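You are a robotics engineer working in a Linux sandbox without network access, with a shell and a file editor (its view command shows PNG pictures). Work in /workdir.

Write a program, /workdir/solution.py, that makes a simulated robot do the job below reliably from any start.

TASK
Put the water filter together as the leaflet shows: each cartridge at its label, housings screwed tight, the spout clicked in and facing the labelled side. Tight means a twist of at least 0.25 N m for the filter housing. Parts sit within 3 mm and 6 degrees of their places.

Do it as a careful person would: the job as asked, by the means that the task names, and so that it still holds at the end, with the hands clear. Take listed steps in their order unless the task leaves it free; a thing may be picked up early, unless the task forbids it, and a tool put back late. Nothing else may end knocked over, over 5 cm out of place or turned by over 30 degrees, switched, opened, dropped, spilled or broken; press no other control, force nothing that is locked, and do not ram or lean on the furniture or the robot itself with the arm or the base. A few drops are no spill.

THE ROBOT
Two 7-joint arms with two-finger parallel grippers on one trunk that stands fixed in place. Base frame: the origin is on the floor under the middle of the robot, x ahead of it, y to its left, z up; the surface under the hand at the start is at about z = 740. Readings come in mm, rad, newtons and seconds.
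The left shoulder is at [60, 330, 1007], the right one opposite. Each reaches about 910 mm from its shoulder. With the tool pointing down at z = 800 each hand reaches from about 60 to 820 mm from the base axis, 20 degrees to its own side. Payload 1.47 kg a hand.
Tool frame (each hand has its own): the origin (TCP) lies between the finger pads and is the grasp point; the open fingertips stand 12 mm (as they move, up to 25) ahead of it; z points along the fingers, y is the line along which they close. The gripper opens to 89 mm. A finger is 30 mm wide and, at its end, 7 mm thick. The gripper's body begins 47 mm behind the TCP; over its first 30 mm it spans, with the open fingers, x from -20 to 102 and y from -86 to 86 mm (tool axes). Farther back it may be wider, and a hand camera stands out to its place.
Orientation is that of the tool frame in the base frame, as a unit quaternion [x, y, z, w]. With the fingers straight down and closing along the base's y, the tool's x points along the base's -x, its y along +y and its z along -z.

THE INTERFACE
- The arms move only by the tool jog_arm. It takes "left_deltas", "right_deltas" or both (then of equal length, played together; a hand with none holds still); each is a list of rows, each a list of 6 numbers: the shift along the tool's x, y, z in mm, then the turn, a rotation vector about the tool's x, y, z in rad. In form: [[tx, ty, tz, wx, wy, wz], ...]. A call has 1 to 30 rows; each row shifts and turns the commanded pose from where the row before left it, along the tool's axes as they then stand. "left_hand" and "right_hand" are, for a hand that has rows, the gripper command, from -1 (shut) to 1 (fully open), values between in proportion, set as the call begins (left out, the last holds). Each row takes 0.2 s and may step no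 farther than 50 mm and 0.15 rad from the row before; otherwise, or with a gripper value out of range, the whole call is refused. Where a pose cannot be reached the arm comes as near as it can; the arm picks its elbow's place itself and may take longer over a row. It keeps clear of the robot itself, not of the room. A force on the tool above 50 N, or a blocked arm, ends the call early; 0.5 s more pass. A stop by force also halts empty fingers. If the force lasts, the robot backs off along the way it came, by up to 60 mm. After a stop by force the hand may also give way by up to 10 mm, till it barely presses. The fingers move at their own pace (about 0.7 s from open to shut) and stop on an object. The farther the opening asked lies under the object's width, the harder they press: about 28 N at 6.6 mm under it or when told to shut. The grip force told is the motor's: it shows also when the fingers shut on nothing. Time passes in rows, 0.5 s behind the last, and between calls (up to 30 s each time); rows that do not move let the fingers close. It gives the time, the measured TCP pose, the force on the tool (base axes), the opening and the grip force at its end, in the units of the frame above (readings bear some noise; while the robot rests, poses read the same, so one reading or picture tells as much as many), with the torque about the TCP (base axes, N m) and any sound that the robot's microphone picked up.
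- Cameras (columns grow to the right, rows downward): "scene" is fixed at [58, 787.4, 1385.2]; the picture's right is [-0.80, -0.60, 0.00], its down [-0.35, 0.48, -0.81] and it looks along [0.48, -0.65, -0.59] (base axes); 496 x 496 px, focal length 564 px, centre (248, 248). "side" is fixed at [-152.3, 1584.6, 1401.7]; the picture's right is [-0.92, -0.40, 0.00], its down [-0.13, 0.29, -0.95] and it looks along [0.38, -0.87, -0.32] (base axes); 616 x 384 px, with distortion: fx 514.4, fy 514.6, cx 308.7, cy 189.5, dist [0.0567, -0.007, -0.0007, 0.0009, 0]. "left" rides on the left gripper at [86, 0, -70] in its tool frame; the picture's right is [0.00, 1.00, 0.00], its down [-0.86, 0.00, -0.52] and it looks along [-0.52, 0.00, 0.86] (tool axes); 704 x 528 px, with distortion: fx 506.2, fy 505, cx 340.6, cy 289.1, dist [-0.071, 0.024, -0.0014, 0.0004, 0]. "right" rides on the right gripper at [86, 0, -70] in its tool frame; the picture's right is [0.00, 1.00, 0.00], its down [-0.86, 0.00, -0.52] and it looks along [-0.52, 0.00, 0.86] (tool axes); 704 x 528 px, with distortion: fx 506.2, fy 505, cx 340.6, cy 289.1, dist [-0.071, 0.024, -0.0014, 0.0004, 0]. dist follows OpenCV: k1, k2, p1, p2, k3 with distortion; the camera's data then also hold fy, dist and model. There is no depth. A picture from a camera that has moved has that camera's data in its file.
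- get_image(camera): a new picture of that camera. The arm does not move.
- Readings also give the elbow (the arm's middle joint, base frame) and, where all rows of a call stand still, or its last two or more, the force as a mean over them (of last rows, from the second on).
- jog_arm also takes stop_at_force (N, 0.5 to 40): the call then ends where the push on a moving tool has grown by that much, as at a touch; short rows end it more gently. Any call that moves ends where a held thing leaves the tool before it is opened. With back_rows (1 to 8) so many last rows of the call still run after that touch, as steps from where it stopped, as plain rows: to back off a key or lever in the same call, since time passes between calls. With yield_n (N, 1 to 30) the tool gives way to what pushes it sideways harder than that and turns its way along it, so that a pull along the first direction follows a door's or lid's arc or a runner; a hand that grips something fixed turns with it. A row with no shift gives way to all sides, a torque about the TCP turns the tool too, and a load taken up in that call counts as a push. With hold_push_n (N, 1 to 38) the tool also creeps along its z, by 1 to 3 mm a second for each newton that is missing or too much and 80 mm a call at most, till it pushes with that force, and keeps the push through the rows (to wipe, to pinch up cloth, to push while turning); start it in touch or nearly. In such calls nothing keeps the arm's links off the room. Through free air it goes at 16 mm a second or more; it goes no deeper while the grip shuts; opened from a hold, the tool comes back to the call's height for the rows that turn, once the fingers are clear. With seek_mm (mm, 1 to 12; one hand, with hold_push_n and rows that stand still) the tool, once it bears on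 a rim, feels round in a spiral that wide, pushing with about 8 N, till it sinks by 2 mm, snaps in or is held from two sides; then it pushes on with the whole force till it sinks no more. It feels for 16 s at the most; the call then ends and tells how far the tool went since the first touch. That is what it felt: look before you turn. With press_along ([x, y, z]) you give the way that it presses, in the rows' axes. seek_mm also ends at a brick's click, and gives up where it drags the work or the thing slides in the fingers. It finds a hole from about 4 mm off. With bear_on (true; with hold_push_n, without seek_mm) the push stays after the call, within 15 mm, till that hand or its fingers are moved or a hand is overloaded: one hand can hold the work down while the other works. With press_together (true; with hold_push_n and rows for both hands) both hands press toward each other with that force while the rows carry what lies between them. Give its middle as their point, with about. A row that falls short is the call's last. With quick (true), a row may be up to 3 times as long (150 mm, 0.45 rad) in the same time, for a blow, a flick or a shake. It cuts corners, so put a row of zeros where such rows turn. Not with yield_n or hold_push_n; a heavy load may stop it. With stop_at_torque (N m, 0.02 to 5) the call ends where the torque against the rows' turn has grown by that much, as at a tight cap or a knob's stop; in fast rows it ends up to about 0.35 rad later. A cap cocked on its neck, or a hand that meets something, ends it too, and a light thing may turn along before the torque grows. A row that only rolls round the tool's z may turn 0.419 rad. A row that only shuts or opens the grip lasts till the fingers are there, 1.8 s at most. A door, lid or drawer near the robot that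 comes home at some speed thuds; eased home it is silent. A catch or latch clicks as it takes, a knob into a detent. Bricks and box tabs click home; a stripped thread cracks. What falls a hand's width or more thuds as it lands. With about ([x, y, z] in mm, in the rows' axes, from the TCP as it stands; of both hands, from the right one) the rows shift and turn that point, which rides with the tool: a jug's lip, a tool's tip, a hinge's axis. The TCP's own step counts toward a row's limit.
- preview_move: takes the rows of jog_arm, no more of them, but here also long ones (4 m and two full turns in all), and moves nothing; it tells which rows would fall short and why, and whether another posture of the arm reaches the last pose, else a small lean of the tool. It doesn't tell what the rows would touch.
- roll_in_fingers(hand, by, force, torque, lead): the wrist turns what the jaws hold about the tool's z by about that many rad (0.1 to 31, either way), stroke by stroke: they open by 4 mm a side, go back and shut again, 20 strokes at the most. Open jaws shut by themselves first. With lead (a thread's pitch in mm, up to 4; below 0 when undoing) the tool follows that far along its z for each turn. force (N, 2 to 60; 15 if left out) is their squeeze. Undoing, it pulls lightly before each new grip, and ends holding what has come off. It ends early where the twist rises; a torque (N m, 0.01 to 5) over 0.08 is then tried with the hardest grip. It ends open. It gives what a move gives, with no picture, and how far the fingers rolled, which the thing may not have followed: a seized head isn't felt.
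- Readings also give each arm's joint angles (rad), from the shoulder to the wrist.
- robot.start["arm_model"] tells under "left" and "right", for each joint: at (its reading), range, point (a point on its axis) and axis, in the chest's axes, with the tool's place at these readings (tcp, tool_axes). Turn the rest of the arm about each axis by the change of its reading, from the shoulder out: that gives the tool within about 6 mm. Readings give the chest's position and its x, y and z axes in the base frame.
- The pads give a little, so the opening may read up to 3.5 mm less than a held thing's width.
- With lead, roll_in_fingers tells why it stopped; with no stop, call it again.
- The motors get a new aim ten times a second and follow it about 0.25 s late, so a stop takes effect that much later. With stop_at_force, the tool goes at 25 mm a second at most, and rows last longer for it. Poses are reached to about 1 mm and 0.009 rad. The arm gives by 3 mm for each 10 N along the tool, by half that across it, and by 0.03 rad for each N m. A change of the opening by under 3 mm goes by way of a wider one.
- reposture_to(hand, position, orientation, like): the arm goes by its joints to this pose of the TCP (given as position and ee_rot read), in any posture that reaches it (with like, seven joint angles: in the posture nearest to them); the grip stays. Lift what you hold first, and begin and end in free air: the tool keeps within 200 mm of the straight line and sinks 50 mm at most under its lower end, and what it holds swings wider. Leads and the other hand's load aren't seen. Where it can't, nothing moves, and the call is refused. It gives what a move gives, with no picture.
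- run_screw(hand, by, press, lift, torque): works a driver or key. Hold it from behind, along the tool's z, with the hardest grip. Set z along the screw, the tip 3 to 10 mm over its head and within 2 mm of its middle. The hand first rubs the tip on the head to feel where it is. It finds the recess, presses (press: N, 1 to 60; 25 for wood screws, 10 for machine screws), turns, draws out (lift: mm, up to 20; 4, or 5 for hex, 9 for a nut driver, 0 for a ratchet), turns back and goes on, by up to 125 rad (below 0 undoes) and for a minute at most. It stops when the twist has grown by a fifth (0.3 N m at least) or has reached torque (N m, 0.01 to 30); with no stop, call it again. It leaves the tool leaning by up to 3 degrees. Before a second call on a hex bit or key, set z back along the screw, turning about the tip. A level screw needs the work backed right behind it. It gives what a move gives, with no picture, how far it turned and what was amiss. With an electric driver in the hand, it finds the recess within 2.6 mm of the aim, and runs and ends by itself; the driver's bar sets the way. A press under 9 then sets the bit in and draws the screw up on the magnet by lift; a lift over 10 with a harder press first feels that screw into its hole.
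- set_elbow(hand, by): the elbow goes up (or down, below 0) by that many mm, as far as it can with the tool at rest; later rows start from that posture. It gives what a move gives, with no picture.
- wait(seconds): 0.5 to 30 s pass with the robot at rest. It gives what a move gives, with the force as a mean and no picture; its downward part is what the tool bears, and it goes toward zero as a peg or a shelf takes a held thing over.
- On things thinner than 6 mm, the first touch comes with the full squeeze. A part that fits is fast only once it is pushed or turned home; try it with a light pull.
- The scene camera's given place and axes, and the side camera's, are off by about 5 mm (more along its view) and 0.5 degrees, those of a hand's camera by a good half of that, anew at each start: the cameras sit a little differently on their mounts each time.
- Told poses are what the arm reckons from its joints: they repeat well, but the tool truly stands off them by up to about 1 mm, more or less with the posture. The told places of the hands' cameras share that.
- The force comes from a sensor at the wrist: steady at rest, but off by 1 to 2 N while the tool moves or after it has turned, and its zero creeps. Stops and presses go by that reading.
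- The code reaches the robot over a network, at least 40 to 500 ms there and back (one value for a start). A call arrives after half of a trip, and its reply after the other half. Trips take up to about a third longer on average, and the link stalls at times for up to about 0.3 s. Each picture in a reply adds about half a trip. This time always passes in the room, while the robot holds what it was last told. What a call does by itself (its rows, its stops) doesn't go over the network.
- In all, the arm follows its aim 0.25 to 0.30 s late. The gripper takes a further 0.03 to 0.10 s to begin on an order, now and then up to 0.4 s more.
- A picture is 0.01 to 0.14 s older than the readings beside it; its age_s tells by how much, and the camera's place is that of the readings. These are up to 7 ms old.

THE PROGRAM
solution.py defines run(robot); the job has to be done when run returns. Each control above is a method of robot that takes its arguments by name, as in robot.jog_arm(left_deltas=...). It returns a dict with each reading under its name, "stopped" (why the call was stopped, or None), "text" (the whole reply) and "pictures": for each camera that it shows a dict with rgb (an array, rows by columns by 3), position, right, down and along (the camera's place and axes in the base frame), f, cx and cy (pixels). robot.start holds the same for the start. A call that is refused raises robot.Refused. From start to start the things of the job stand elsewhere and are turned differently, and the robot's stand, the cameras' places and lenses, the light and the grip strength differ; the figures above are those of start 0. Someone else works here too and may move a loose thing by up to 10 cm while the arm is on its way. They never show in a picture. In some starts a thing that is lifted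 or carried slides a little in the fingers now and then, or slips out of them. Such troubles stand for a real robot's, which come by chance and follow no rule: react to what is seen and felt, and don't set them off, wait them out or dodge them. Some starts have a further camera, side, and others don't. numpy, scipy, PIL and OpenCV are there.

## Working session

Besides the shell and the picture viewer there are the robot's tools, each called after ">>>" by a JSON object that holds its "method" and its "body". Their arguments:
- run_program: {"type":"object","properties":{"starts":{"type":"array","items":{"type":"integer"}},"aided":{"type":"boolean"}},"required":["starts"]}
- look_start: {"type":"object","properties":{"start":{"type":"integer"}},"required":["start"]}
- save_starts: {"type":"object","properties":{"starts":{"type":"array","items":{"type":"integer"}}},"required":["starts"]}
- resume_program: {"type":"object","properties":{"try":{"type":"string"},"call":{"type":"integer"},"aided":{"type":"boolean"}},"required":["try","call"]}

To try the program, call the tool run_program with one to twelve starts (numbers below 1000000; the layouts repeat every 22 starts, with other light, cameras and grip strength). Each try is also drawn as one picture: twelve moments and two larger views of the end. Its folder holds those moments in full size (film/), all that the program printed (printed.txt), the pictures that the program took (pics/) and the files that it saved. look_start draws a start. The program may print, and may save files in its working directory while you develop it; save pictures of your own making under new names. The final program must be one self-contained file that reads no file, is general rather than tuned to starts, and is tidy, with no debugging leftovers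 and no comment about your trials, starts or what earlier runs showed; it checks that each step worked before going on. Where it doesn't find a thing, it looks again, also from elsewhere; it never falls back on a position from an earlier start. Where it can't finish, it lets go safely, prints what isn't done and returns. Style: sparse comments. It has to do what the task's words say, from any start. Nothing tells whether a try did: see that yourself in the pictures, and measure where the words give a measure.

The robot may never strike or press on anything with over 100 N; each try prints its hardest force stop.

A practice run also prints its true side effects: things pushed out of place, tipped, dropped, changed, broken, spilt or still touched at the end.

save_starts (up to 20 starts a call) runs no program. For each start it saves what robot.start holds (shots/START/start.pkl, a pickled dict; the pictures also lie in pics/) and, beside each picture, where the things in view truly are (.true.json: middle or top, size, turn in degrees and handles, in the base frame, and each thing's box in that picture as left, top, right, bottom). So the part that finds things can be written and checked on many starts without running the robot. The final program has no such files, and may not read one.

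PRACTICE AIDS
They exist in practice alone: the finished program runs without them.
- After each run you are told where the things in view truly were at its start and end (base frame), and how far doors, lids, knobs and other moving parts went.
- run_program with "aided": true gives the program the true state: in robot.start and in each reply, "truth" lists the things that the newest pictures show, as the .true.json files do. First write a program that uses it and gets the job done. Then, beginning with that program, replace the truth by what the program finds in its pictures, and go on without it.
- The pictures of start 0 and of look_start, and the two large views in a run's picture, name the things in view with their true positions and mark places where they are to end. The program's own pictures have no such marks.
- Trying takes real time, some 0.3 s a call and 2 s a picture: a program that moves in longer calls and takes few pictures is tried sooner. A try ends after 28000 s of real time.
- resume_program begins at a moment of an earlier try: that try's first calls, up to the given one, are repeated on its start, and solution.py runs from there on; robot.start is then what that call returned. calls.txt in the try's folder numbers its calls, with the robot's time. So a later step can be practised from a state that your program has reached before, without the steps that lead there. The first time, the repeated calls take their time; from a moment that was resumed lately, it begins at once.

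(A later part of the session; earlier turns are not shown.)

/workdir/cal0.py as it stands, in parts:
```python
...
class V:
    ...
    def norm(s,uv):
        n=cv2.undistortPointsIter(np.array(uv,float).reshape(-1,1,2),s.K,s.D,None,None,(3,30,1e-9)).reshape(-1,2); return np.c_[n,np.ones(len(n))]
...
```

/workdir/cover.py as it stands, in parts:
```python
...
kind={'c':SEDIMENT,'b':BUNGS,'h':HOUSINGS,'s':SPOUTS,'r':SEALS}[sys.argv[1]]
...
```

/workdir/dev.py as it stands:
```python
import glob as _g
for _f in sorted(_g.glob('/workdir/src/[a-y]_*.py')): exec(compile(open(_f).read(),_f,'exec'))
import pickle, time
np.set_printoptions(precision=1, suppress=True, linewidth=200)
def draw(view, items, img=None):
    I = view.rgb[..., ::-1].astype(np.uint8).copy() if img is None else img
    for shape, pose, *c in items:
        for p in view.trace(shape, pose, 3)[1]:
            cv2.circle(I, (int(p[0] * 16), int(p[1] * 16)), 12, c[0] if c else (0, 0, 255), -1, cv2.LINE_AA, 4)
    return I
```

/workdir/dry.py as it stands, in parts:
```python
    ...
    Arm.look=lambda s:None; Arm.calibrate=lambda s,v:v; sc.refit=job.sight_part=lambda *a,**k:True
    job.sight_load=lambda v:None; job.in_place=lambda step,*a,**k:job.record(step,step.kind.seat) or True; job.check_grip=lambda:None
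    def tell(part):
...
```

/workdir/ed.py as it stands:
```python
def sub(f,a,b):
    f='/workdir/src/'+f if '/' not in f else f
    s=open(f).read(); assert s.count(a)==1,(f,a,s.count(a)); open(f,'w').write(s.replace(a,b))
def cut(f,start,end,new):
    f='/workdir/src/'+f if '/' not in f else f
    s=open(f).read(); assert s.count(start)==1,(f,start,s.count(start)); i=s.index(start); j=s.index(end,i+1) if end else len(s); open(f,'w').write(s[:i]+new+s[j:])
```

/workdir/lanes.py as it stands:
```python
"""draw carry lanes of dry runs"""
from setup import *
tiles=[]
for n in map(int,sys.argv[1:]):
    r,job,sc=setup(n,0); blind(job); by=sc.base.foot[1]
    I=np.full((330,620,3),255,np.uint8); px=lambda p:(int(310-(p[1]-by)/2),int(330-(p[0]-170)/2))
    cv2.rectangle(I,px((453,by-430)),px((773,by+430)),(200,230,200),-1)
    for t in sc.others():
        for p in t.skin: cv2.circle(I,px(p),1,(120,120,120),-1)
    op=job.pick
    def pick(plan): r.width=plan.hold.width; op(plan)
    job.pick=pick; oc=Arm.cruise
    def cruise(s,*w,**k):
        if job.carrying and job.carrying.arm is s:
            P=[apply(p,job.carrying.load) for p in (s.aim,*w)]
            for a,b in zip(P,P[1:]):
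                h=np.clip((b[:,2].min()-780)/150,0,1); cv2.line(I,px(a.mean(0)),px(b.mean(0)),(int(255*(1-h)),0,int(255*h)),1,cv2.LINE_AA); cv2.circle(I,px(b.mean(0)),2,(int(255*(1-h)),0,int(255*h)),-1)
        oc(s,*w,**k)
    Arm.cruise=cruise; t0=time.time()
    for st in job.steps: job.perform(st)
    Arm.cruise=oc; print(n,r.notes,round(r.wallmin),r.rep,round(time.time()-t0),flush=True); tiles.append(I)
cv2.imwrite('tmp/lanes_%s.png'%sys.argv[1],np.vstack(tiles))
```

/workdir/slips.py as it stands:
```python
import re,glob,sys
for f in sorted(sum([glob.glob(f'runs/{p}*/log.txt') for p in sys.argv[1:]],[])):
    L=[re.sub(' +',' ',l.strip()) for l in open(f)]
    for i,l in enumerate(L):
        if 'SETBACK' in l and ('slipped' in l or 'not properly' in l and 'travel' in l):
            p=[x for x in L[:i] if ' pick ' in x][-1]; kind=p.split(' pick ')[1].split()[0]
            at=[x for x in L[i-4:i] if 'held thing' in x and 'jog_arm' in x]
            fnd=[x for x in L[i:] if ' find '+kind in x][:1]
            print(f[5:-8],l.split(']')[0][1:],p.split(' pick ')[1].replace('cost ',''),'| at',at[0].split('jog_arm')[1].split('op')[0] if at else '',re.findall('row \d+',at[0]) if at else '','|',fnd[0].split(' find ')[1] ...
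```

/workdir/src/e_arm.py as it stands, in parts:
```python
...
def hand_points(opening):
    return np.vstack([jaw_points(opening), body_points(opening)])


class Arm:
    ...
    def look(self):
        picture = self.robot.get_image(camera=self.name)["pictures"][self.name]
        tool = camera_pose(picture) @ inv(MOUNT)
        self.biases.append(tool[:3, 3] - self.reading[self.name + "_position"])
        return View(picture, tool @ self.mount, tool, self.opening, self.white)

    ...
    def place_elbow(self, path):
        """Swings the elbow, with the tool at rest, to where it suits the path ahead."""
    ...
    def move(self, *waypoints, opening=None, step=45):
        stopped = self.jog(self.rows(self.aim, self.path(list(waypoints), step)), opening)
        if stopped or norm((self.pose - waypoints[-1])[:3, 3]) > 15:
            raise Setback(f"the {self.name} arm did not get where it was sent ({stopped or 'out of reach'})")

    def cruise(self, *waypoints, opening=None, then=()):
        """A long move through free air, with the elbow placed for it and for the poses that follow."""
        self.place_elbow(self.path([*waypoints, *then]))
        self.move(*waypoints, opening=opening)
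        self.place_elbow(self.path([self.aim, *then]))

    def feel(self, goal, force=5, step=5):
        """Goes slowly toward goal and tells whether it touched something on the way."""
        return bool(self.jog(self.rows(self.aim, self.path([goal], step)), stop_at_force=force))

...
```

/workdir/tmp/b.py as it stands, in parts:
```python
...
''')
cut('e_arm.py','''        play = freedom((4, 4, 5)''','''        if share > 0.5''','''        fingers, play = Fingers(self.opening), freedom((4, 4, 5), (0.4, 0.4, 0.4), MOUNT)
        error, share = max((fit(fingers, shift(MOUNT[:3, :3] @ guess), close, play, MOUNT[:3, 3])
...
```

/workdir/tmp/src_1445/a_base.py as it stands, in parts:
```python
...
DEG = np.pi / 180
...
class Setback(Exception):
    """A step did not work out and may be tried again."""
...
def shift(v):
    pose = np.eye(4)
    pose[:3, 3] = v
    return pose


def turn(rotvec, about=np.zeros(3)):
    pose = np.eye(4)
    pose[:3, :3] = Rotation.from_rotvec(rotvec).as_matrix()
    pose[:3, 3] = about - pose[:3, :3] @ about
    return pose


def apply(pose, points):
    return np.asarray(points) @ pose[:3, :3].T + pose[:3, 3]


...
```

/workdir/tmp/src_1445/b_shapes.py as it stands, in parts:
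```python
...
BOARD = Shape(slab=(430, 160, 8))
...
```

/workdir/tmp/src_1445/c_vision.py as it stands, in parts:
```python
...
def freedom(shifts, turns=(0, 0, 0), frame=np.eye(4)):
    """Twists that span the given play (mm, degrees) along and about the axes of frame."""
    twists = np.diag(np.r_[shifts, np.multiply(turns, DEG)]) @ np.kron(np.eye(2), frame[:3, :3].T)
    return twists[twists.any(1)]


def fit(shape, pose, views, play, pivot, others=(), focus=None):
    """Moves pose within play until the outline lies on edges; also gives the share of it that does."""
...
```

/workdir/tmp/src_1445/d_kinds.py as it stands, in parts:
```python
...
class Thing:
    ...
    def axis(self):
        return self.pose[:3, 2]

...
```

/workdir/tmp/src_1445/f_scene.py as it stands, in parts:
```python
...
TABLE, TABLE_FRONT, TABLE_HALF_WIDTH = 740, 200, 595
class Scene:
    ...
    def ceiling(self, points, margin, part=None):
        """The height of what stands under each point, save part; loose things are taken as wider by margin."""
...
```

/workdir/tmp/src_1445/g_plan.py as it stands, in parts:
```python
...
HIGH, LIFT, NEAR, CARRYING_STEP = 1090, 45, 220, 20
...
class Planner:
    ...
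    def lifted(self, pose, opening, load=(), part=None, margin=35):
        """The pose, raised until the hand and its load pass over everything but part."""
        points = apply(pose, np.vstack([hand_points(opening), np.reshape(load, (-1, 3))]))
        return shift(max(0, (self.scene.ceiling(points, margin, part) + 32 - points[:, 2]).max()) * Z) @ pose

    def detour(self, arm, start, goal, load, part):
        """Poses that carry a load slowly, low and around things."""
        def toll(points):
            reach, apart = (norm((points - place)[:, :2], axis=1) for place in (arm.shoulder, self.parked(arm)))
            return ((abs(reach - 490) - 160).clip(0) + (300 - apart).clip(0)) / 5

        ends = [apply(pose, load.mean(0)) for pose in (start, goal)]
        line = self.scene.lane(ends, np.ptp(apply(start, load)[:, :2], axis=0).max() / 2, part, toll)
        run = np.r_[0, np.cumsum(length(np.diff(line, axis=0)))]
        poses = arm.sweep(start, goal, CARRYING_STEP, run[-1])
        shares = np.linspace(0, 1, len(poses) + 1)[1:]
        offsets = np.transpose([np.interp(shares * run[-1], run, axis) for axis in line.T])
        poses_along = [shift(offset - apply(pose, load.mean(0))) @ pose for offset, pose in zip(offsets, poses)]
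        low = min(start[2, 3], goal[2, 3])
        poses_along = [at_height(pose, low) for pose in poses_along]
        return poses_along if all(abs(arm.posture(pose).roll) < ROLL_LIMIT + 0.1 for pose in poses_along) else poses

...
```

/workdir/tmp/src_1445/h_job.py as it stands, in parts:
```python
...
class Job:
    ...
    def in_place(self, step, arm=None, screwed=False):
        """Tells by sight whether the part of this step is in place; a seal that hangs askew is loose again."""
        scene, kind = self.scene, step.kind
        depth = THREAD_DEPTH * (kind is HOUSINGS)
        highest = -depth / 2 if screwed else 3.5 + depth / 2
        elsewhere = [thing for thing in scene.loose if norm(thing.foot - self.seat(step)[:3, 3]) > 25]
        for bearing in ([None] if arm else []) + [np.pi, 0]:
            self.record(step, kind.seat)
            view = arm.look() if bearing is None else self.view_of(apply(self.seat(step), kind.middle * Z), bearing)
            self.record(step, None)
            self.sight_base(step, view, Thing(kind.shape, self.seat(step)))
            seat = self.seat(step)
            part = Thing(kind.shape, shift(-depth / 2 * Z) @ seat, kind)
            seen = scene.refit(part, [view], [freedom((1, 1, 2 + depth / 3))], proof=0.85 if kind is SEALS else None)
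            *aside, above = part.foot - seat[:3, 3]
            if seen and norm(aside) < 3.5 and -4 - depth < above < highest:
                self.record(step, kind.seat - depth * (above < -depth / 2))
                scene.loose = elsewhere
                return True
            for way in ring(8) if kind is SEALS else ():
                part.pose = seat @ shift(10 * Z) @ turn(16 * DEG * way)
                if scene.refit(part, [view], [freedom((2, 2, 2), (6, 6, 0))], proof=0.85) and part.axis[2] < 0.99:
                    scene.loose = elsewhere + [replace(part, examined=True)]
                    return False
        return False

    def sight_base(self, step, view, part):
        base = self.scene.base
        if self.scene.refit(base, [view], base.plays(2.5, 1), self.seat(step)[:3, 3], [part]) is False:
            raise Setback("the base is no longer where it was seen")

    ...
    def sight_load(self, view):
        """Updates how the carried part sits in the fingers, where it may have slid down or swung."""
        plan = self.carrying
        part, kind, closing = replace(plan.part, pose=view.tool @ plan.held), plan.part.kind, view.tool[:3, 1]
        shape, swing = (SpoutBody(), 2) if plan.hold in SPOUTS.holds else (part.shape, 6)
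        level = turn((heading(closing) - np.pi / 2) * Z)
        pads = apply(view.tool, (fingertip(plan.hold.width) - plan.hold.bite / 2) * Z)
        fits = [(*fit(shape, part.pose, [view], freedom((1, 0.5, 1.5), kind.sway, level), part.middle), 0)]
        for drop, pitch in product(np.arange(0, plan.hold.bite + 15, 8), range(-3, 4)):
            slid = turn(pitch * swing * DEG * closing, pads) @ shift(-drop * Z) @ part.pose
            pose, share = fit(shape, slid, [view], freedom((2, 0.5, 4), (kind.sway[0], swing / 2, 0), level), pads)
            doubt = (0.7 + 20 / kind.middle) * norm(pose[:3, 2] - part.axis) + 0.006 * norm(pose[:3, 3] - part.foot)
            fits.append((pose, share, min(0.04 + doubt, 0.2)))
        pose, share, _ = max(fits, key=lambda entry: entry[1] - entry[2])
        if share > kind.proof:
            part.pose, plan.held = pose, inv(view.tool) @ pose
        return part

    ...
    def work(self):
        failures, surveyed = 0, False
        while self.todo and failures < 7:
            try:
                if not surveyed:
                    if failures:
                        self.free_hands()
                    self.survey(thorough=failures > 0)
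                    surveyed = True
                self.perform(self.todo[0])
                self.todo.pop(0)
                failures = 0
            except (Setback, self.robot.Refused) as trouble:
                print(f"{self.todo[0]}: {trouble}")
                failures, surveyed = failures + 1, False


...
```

```bash
cd /workdir && cat rec.py montage.py | head -70; ls runs/031_start64/pics | head -60 | tr '\n' ' '; sed -n 120,134p runs/031_start64/calls.txt | cut -c1-220
```

```text
import dev,cv2,montage
from dev import *
KINDS={k.name:k for k in (SEALS,SEDIMENT,CARBON,MINERAL,BUNGS,HOUSINGS,SPOUTS,BASES)}
def recs(d): return pickle.load(open(f'runs/{d}/recs.pkl','rb'))
def picfile(d,n):
    import glob
    calls=[int(l.split()[0]) for l in open(f'runs/{d}/calls.txt') if 'get_image' in l]
    files=sorted((f for f in glob.glob(f'runs/{d}/pics/*.png') if '/000_' not in f),key=lambda f:int(f.split('/')[-1].split('_')[0]))
    if len(files)<len(calls):
        last=int(open(f'runs/{d}/printed.txt').read().split('calls')[-1].split()[0]); n+=len(open(f'runs/{d}/calls.txt').readlines())-last; calls=calls[-len(files):]
    return files[calls.index(n)]
def mkview(d,r):
    p=dict(r['pic']); p['rgb']=cv2.imread(picfile(d,p['n']))[...,::-1]
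    return View(p,r['pose'],r['tool'],r['opening'],r['white'])
def load(d,i,R=None):
    r=dict((R or recs(d))[i]); r['views']=[mkview(d,v) for v in r['views']]; r['shape']=Shape(*r['shape'])
    if d.startswith('011') and r['kind']=='base': s=r['shape']; r['shape']=Shape(BASE.drums,(),BASE.rims,s.tubes,BASE.slab)
    r['others']=[Thing(Shape(*s),p) for s,p in r['others']]; r['thing']=Thing(r['shape'],r['before'],KINDS[r['kind']]); return r
def refit(r,play=None,pose=None):
    t=r['thing']; return dev.fit(t.shape,t.pose if pose is None else pose,r['views'],r['play'] if play is None else play,t.middle if r['focus'] is None else r['focus'],r['others'],r['focus'])
def crop(v,I,r,size=260):
    c=v.project(r['focus'] if r['focus'] is not None else apply(r['after'],r['thing'].kind.middle*Z)).astype(int)
    x,y=np.clip(c[0]-size//2,0,704-size),np.clip(c[1]-size//2,0,528-size); return I[y:y+size,x:x+size]
def show(items,cols=3,scale=0.7,size=None,over=True):
    ims=[]
    for d,i in items:
        r=load(d,i); v=r['views'][-1]; I=draw(v,[(r['shape'],r['after'])] if over else [])
        ims.append(crop(v,I,r,size) if size else I)
    montage.montage(ims,'tmp/m.png',cols,scale,[str(i) for _,i in items])
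if __name__=='__main__':
    import sys; show([(sys.argv[1],int(i)) for i in sys.argv[2:]])
def zoom(d,i,size=250,k=3,at=None,R=None,shape=None,pose=None,gain=1.0):
    r=load(d,i,R); v=r['views'][0]; pose=r['after'] if pose is None else pose
    c=v.project(apply(pose,at) if at is not None else r['focus']+20*Z if r['focus'] is not None else apply(pose,r['thing'].kind.middle*Z)).astype(int)
    x,y=np.clip(c[0]-size//2,0,704-size),np.clip(c[1]-size//2,0,528-size)
    I=(v.rgb[y:y+size,x:x+size,::-1]*gain).clip(0,255).astype(np.uint8)
    I=cv2.resize(I,None,fx=k,fy=k,interpolation=cv2.INTER_CUBIC)
    for p in v.trace(shape or r['shape'],pose,2,r['others'])[1]:
        if v.open[v.index(p)]: q=(p-(x,y)+0.5)*k-0.5; cv2.circle(I,(int(q[0]*16),int(q[1]*16)),16,(0,0,255),-1,cv2.LINE_AA,4)
    cv2.putText(I,str(i),(5,20),0,0.7,(0,255,255),2)
    return I
import sys,cv2,numpy as np
def montage(files,out,cols,scale=1.0,labels=None):
    ims=[cv2.imread(f) if isinstance(f,str) else f for f in files]
    ims=[cv2.resize(i,None,fx=scale,fy=scale,interpolation=cv2.INTER_AREA if scale<1 else cv2.INTER_CUBIC) for i in ims]
    h=max(i.shape[0] for i in ims);w=max(i.shape[1] for i in ims)
    rows=(len(ims)+cols-1)//cols
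    M=np.zeros((rows*h,cols*w,3),np.uint8)
    for k,i in enumerate(ims):
        if labels: cv2.putText(i,str(labels[k]),(5,20),0,0.7,(0,255,255),2)
        M[k//cols*h:k//cols*h+i.shape[0],k%cols*w:k%cols*w+i.shape[1]]=i
    cv2.imwrite(out,M)
if __name__=='__main__':
    montage(sys.argv[4:],sys.argv[1],int(sys.argv[2]),float(sys.argv[3]))
000_left.json 000_left.png 000_right.json 000_right.png 000_scene.json 000_scene.png 000_side.json 000_side.png 001_left.json 001_left.png 002_right.json 002_right.png 011_left.json 011_left.png 013_left.json 013_left.png 016_left.json 016_left.png 018_left.json 018_left.png 021_left.json 021_left.png 025_right.json 025_right.png 028_right.json 028_right.png 030_right.json 030_right.png 033_right.json 033_right.png 035_right.json 035_right.png 041_left.json 041_left.png 044_left.json 044_left.png 052_left.json 052_left.png 056_left.json 056_left.png 062_left.json 062_left.png 066_left.json 066_left.png 069_left.json 069_left.png 077_left.json 077_left.png 080_left.json 080_left.png 086_left.json 086_left.png 090_left.json 090_left.png 094_left.json 094_left.png 101_left.json 101_left.png 104_left.json 104_left.png 120 264.1 s jog_arm
121 268.3 s jog_arm
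122 270.1 s jog_arm
123 272.1 s jog_arm
124 279.8 s jog_arm
125 281.1 s jog_arm
126 281.4 s get_image
127 284.9 s jog_arm
128 286.8 s jog_arm
129 287.1 s get_image
130 290.6 s jog_arm
131 295.0 s jog_arm
132 295.3 s get_image
133 300.0 s jog_arm
134 301.8 s jog_arm
```

```bash
cd /workdir && ./py rec.py 031_start64 28 38 42
```

```text
(no output)
```

View /workdir/tmp/m.png

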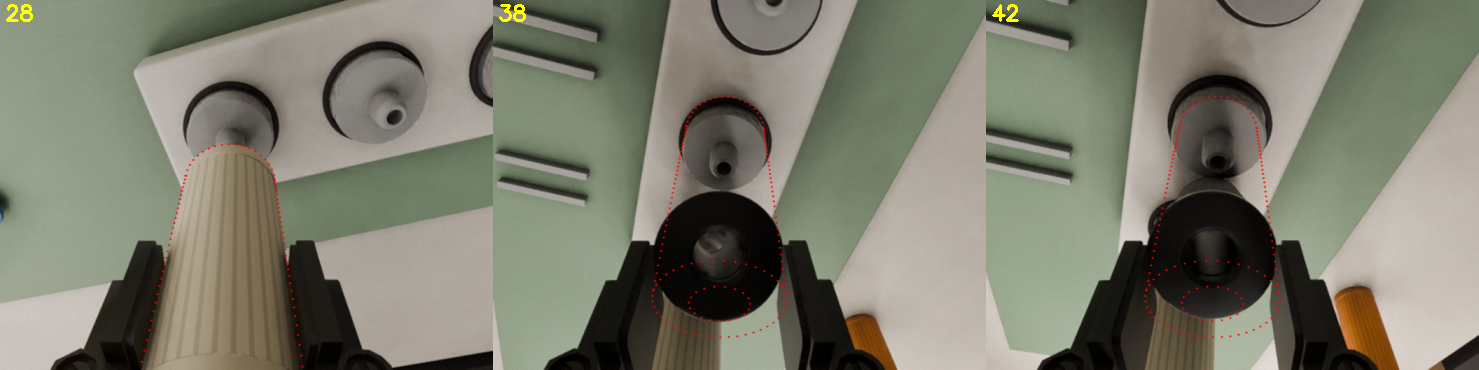

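```bash
cd /workdir && for r in 01 020 021 022 029; do python3 slips.py $r 2>/dev/null | grep -E "cartridge|housing" | sed -E 's/take.*\| at/|/' | cut -c1-200; done; for k in sedi carb mine hous bung seal spou; do echo $k $(grep -h "load $k" runs/0{22,29,31}_*/log.txt | sed -E 's/.*load [a-z]+ ([0-9]+)\/([0-9]+).*/\1 \2/' | awk '{print ($1>$2?$1:$2)}' | sort -n | awk '{a[NR]=$1} END{print NR, "low:", a[1],a[2],a[3],a[4],a[5],a[6], "p10",a[int(NR*.1)], "med", a[int(NR/2)]}'); done; n=$(grep "SETBACK a bung" runs/031_start41/log.txt | sed -E 's/^\[([0-9]+).*/\1/'); ./lg 031_start41 $((n-8)) $n; grep "find bung" runs/031_start41/log.txt
```

```text
014_start3 138 315s housing right 0.7 |  r [352.4, 1.7, 983.2]  ['row 15'] | housing 3/3 53s [263.6 -24.3 769.7]~ err [-0.5 1.4 -0.3] tilt 90 yaw -147.0; [499.3 -90. 8
019_start28 319 802s housing right 1.7 |  r [603.7, -85.5, 1073.6]  ['row 15'] | housing 1/1 6s [ 586. -143.5 817.8] err [ 0. 1.5 -0.2] tilt 0;
019_start41 108 239s sediment cartridge left 4.0 |  l [376.5, 274.8, 918.6]  ['row 11'] | sediment cartridge 1/1 34s [335.9 52.4 760.8]~ err [-1.1 4.4 -0.2] tilt 90 yaw -109.0;
019_start41 220 482s mineral cartridge right 0.8 |  r [494.6, 178.8, 890.4]  ['row 6'] | mineral cartridge 1/1 4s [494.1 178.6 800.1] err [-0.9 -0.4 0.1] tilt 0;
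019_start41 458 982s housing left 0.2 |   | housing 1/1 6s [415.5 9.3 809.7] err [-1.5 -0.7 -0.3] tilt 0;
020_start52 621 1342s housing right 1.0 |  r [513.2, -334.0, 919.7]  ['row 5'] | housing 1/1 5s [ 510.8 -335.7 818.6] err [-1.2 -1.7 0.6] tilt 0;
020_start59 352 702s housing right 3.5 |   | housing 1/1 67s [ 352. -111.9 768.6]~ err [ 0.3 0.1 -1.4] tilt 90 yaw 62.0;
022_start70 323 686s housing left 1.8 |  l [599.9, 72.0, 1077.6]  ['row 20'] | housing 1/1 57s [ 490. -130.2 776.5]~ err [-1. 0.1 -0.5] tilt 90 yaw -98.0;
029_start80 459 967s housing right 1.7 |   | housing 1/1 10s [ 258.7 -116.8 769.8]~89 err [-1.1 -0.7 -0.2] tilt 90 yaw 158.0;
029_start83 284 619s housing right 2.2 |  r [556.2, -56.7, 1059.2]  ['row 12'] | housing 1/1 81s [ 593.9 -116.4 796.5]~73 err [-1.3 0.4 0.1] tilt 73 yaw -80.0;
029_start85 107 237s sediment cartridge left 5.2 |  l [348.5, 216.5, 934.7]  ['row 19'] | sediment cartridge 1/1 39s [286.5 165.2 760.4]~89 err [-0.5 0.2 -0.6] tilt 90 yaw -156.0;
029_start86 125 250s carbon cartridge left 0.3 |   | carbon cartridge 0/1 4s
sedi 54 low: 72 78 78 80 83 83 p10 83 med 90
carb 59 low: 39 42 43 81 83 83 p10 83 med 95
mine 45 low: 86 86 87 92 92 93 p10 92 med 95
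hous 162 low: 56 57 58 60 60 60 p10 63 med 69
bung 150 low: 58 60 68 72 77 77 p10 80 med 86
seal 150 low: 86 88 88 89 90 90 p10 93 med 98
spou 61 low: 43 56 57 58 59 60 p10 60 med 76
196 l [592.7,173.7,934.9] op 27.5 F [0.0,0.0,-0.1] M [-1 1 -1.] 
197 in_place bung at place 1
198 fit#63 base base ok 77/77 mv [0.1 -0.1 -0.1] yaw -90.0 err [-0.7 -0.6 0.1] yaw -90.0
198 fit#64 in_place bung ok 86 mv [0.1 0.5 -0.4] err [-0.7 -0.1 -1.3] 
198 perform bung at place 2
198 pick bung left cost 0.6 take [573.6 469.6 790.9] 195/0 give [592.3 89.4 934.6] 150/0
201 fit#65 part bung ok 84/84 mv [1.8 0.4 -0.3] err [-0.5 -0 -0.9] 
204 fit#66 part bung NO 4/15 mv [3.8 7.7 -0.] err [-26.7 64.7 -0.9] tilt 50 yaw 156.0
204 SETBACK a bung is no longer where it was seen ['pick:1647','part:1599','lose:1069']
204 free_hands 
[27 64s]  find bung 3/3 3s [694.3 439.8 761.3] err [-2.7 -0.2 -0.7] tilt 0; [460.7 379.5 761.9] err [-2.3 -0.5 -0.1] tilt 0; [573.6 469.6 761.5] err [-2.4 -0.4 -0.5] tilt 0;
[230 539s]  find bung 1/1 2s [602.6 414.1 763.4]~55 err [-2.9  0.4  1. ] tilt 50 yaw 156.0;
```

```bash
cd /workdir && cat loadtest.py; grep -n "LIFT" src/*.py
```

```text
from rec import *
import sys,types
def test(d,i,R):
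    r=load(d,i,R); v=r['views'][0]; kind=KINDS[r['kind']]
    part=Thing(kind.shape,r['before'],kind); held=inv(v.tool)@r['before']
    hold=(kind.holds if held[2,2]<-0.9 else kind.side_holds)[0]
    job=types.SimpleNamespace(carrying=Plan(0,None,part,hold,held,None),scene=types.SimpleNamespace(others=lambda p:r['others']))
    S=[]; of=dev.fit; dev.fit=lambda *a:(S.append(of(*a)),S[-1])[1]
    t0=time.time(); p=Job.sight_load(job,v); dev.fit=of
    off={SPOUTS:(36,0,100.5),BUNGS:(0,0,15),HOUSINGS:(0,0,72)}.get(kind,(0,0,kind.middle))
    t=min((t for t in v.picture['truth'] if kind.name.split()[0] in t['name']),key=lambda t:norm(t['centre']-p.middle))
    print(d[4:],i,kind.name[:4],f'{S[0][1]:.2f} {max(s for _,s in S):.2f}','old',apply(r['after'],off)-t['centre'],'new',apply(p.pose,off)-t['centre'],f'tilt {np.degrees(np.arccos(p.axis[2])):.1f}/{t.get("tilt")} {time.time()-t0:.1f}s')
for d in sys.argv[2:]:
    R=recs(d); n=0
    for i,r in enumerate(R):
        if r.get('who')=='sight_load' and r['kind'][:3] in sys.argv[1]:
            n+=r['kind']=='spout'
            if n<7 or n%6==0: test(d,i,R)
src/g_plan.py:3:HIGH, LIFT, NEAR, CARRYING_STEP = 1090, 45, 220, 20
src/g_plan.py:101:                cost = costs[i] + self.effort(arm, self.lifted(shift(LIFT * Z) @ poses[i], opening, load, part=part))
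src/g_plan.py:108:        onward = self.route(plan.arm, shift(LIFT * Z) @ plan.take, plan.give, plan.hold.opening, plan.load, plan.part)
src/h_job.py:53:        start, load = (shift(LIFT * Z) @ arm.aim, self.carrying.load) if self.carrying else (arm.aim, ())
```

```bash
cd /workdir && cat > tmp/a.py <<'E'
from ed import *
sub('g_plan.py','HIGH, LIFT, NEAR, CARRYING_STEP = 1090, 45, 220, 20','HIGH, NEAR, CARRYING_STEP = 1090, 220, 20')
sub('g_plan.py','self.lifted(shift(LIFT * Z) @ poses[i], opening, load, part=part)','self.lifted(poses[i], opening, load, part)')
sub('g_plan.py','shift(LIFT * Z) @ plan.take','plan.take')
cut('g_plan.py','''        """The pose, raised until''','''    def detour(''','''        """The pose, raised until the hand and its load pass over everything but part.

        A load that slips must fall clear of the fingers, or they would bowl it over.
        """
        hand, load = apply(pose, hand_points(opening)), apply(pose, np.reshape(load, (-1, 3)))
        points = np.vstack([hand, load])
        rises = [0, (self.scene.ceiling(points, margin, part) + 36 - points[:, 2]).max()]
        if len(load):
            rises.append(TABLE + BOARD.slab[2] + np.ptp(load[:, 2]) + 10 - hand[:, 2].min())
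        return shift(max(rises) * Z) @ pose

''')
sub('h_job.py','''        start, load = (shift(LIFT * Z) @ arm.aim, self.carrying.load) if self.carrying else (arm.aim, ())
        route = self.planner.route(arm, start, goal, opening, load)
''','''        route = self.planner.route(arm, arm.aim, goal, opening, self.carrying.load if self.carrying else ())
''')
cut('e_arm.py','''        """A long move through free air''','''    def feel(''','''        """A long move through free air; the arm by the wall stops often to place its elbow anew."""
        path, ahead = self.path(list(waypoints)), self.path([*waypoints, *then])
        leg = 6 if self.side < 0 else len(ahead)
        for first in range(0, len(path), leg):
            self.place_elbow(ahead[first:first + 2 * leg])
            self.move(*path[first:first + leg], opening=opening, step=48)
        self.place_elbow(self.path([self.aim, *then]))

''')
cut('h_job.py','''        for drop, pitch in product(np.arange(0, plan.hold.bite''','''        if share > kind.proof:
            part.pose, plan.held''','''        for deepest, widest in (15, 3), (30, 8):
            for drop, pitch in product(np.arange(0, plan.hold.bite + deepest, 8), range(-widest, widest + 1)):
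                slid = turn(pitch * swing * DEG * closing, pads) @ shift(-drop * Z) @ part.pose
                pose, share = fit(shape, slid, [view], freedom((2, 0.5, 4), (kind.sway[0], swing / 2, 0), level), pads)
                doubt = (0.7 + 20 / kind.middle) * norm(pose[:3, 2] - part.axis) + 0.006 * norm(pose[:3, 3] - part.foot)
                fits.append((pose, share, min(0.04 + doubt, 0.2)))
            pose, share, _ = max(fits, key=lambda entry: entry[1] - entry[2])
            if share > kind.proof + 0.1:
                break
''')
E
./py tmp/a.py; ./py loadtest.py car 031_start64; ./py loadtest.py spo 031_start83 | cut -c1-150
```

```text
start64 38 carb 0.21 0.46 old [  3.1 -28.1   1.2] new [-7.7 14.6 -0.7] tilt 34.4/34 6.5s
start64 40 carb 0.21 0.49 old [  2.2 -21.5   1.4] new [-16.   44.3 -19.5] tilt 43.7/35 9.7s
start64 42 carb 0.22 0.57 old [  2.7 -20.9   1.7] new [-14.9  41.2 -22.4] tilt 40.4/34 11.6s
start83 131 spou 0.60 0.60 old [-1.   2.7  1.1] new [-1.   2.7  1.1] tilt 0.3/1 1.6s
start83 133 spou 0.56 0.56 old [-1.9  2.8  0.8] new [-1.9  2.8  0.8] tilt 0.3/1 1.4s
start83 135 spou 0.62 0.63 old [-1.6  3.3  1.7] new [-1.6  3.3  1.7] tilt 0.3/1 1.3s
start83 137 spou 0.59 0.59 old [-1.1  2.6  1.8] new [-1.1  2.6  1.8] tilt 0.3/1 1.4s
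start83 139 spou 0.59 0.60 old [-1.5  2.4  1.8] new [-1.5  2.4  1.8] tilt 0.3/1 1.2s
start83 141 spou 0.59 0.60 old [-1.7  2.3  2.8] new [-1.7  2.3  2.8] tilt 0.3/1 1.3s
start83 153 spou 0.56 0.58 old [-1.4  2.7  2. ] new [-1.4  2.7  2. ] tilt 0.2/1 2.0s
start83 165 spou 0.63 0.63 old [-1.3  2.7  2.5] new [-1.3  2.7  2.5] tilt 0.2/1 1.8s
```

```bash
cd /workdir && cat > tmp/a.py <<'E'
from ed import *
sub('h_job.py','''            view = arm.look()
            self.sight_base(step, view, self.sight_load(view))
''','''            view = arm.look()
            part = self.sight_load(view)
            if part.axis[2] < 0.95:
                raise Setback(f"the {kind.name} has swung in the fingers")
            self.sight_base(step, view, part)
''')
E
./py tmp/a.py; sed -i 's/job.sight_load=lambda v:None;/job.sight_load=lambda v:Thing(None,np.eye(4));/' dry.py; grep -n "sight_load" cover.py lanes.py; (./py dry.py 19 0 > tmp/o1.txt 2>&1 &) ; ./py dry.py 3 21; sleep 40; cat tmp/o1.txt
```

```text
3 165.0 13 sea:l2 sea:l2 sea:l8(210/-8>75/-8) sed:l1 car:l0 min:l0 bun:l1 bun:l1 bun:l2 hou:l2 hou:r1 hou:l1 hou:r3 spo:r4 | wall 60 rep 6 cpu 84
21 165.0 13 sea:l2 sea:l2 sea:l2 sed:l0 car:l0 min~:l3(178/32>150/-58) min:l1 bun:l1 bun:l1 bun:l2 hou:l4 hou:l6(135/-16>240/-16) hou:r3 spo:r4 | wall 63 rep 13 cpu 62
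19 65.0 13 sea:l2 sea:l3 sea:r2 sed~:l4(171/32>105/-58) sed:l1 car:l0 min:r1 bun:l1 bun:l1 bun:l2 hou:l9(135/-16>135/-16) hou:r3 hou:r2 spo:r1 | wall 88 rep 3 cpu 70
```

```bash
cd /workdir && sleep 20; cat tmp/o1.txt; ./mk && sed -i 's/failures < 7/failures < 4/' solution.py; cp -r src tmp/src_1610
```

```text
19 65.0 13 sea:l2 sea:l3 sea:r2 sed~:l4(171/32>105/-58) sed:l1 car:l0 min:r1 bun:l1 bun:l1 bun:l2 hou:l9(135/-16>135/-16) hou:r3 hou:r2 spo:r1 | wall 88 rep 3 cpu 70
0 115.0 13 sea:l2 sea:l2 sea:l3 sed:l0 car~:l4(179/32>255/-58) car:l1 min:l0 bun:l1 bun:l1 bun:l2 hou:l2 hou~:r5(0/38>180/-52) hou:l1 !FLIP hou:r2 spo:r2 | wall 69 rep 26 cpu 122
```

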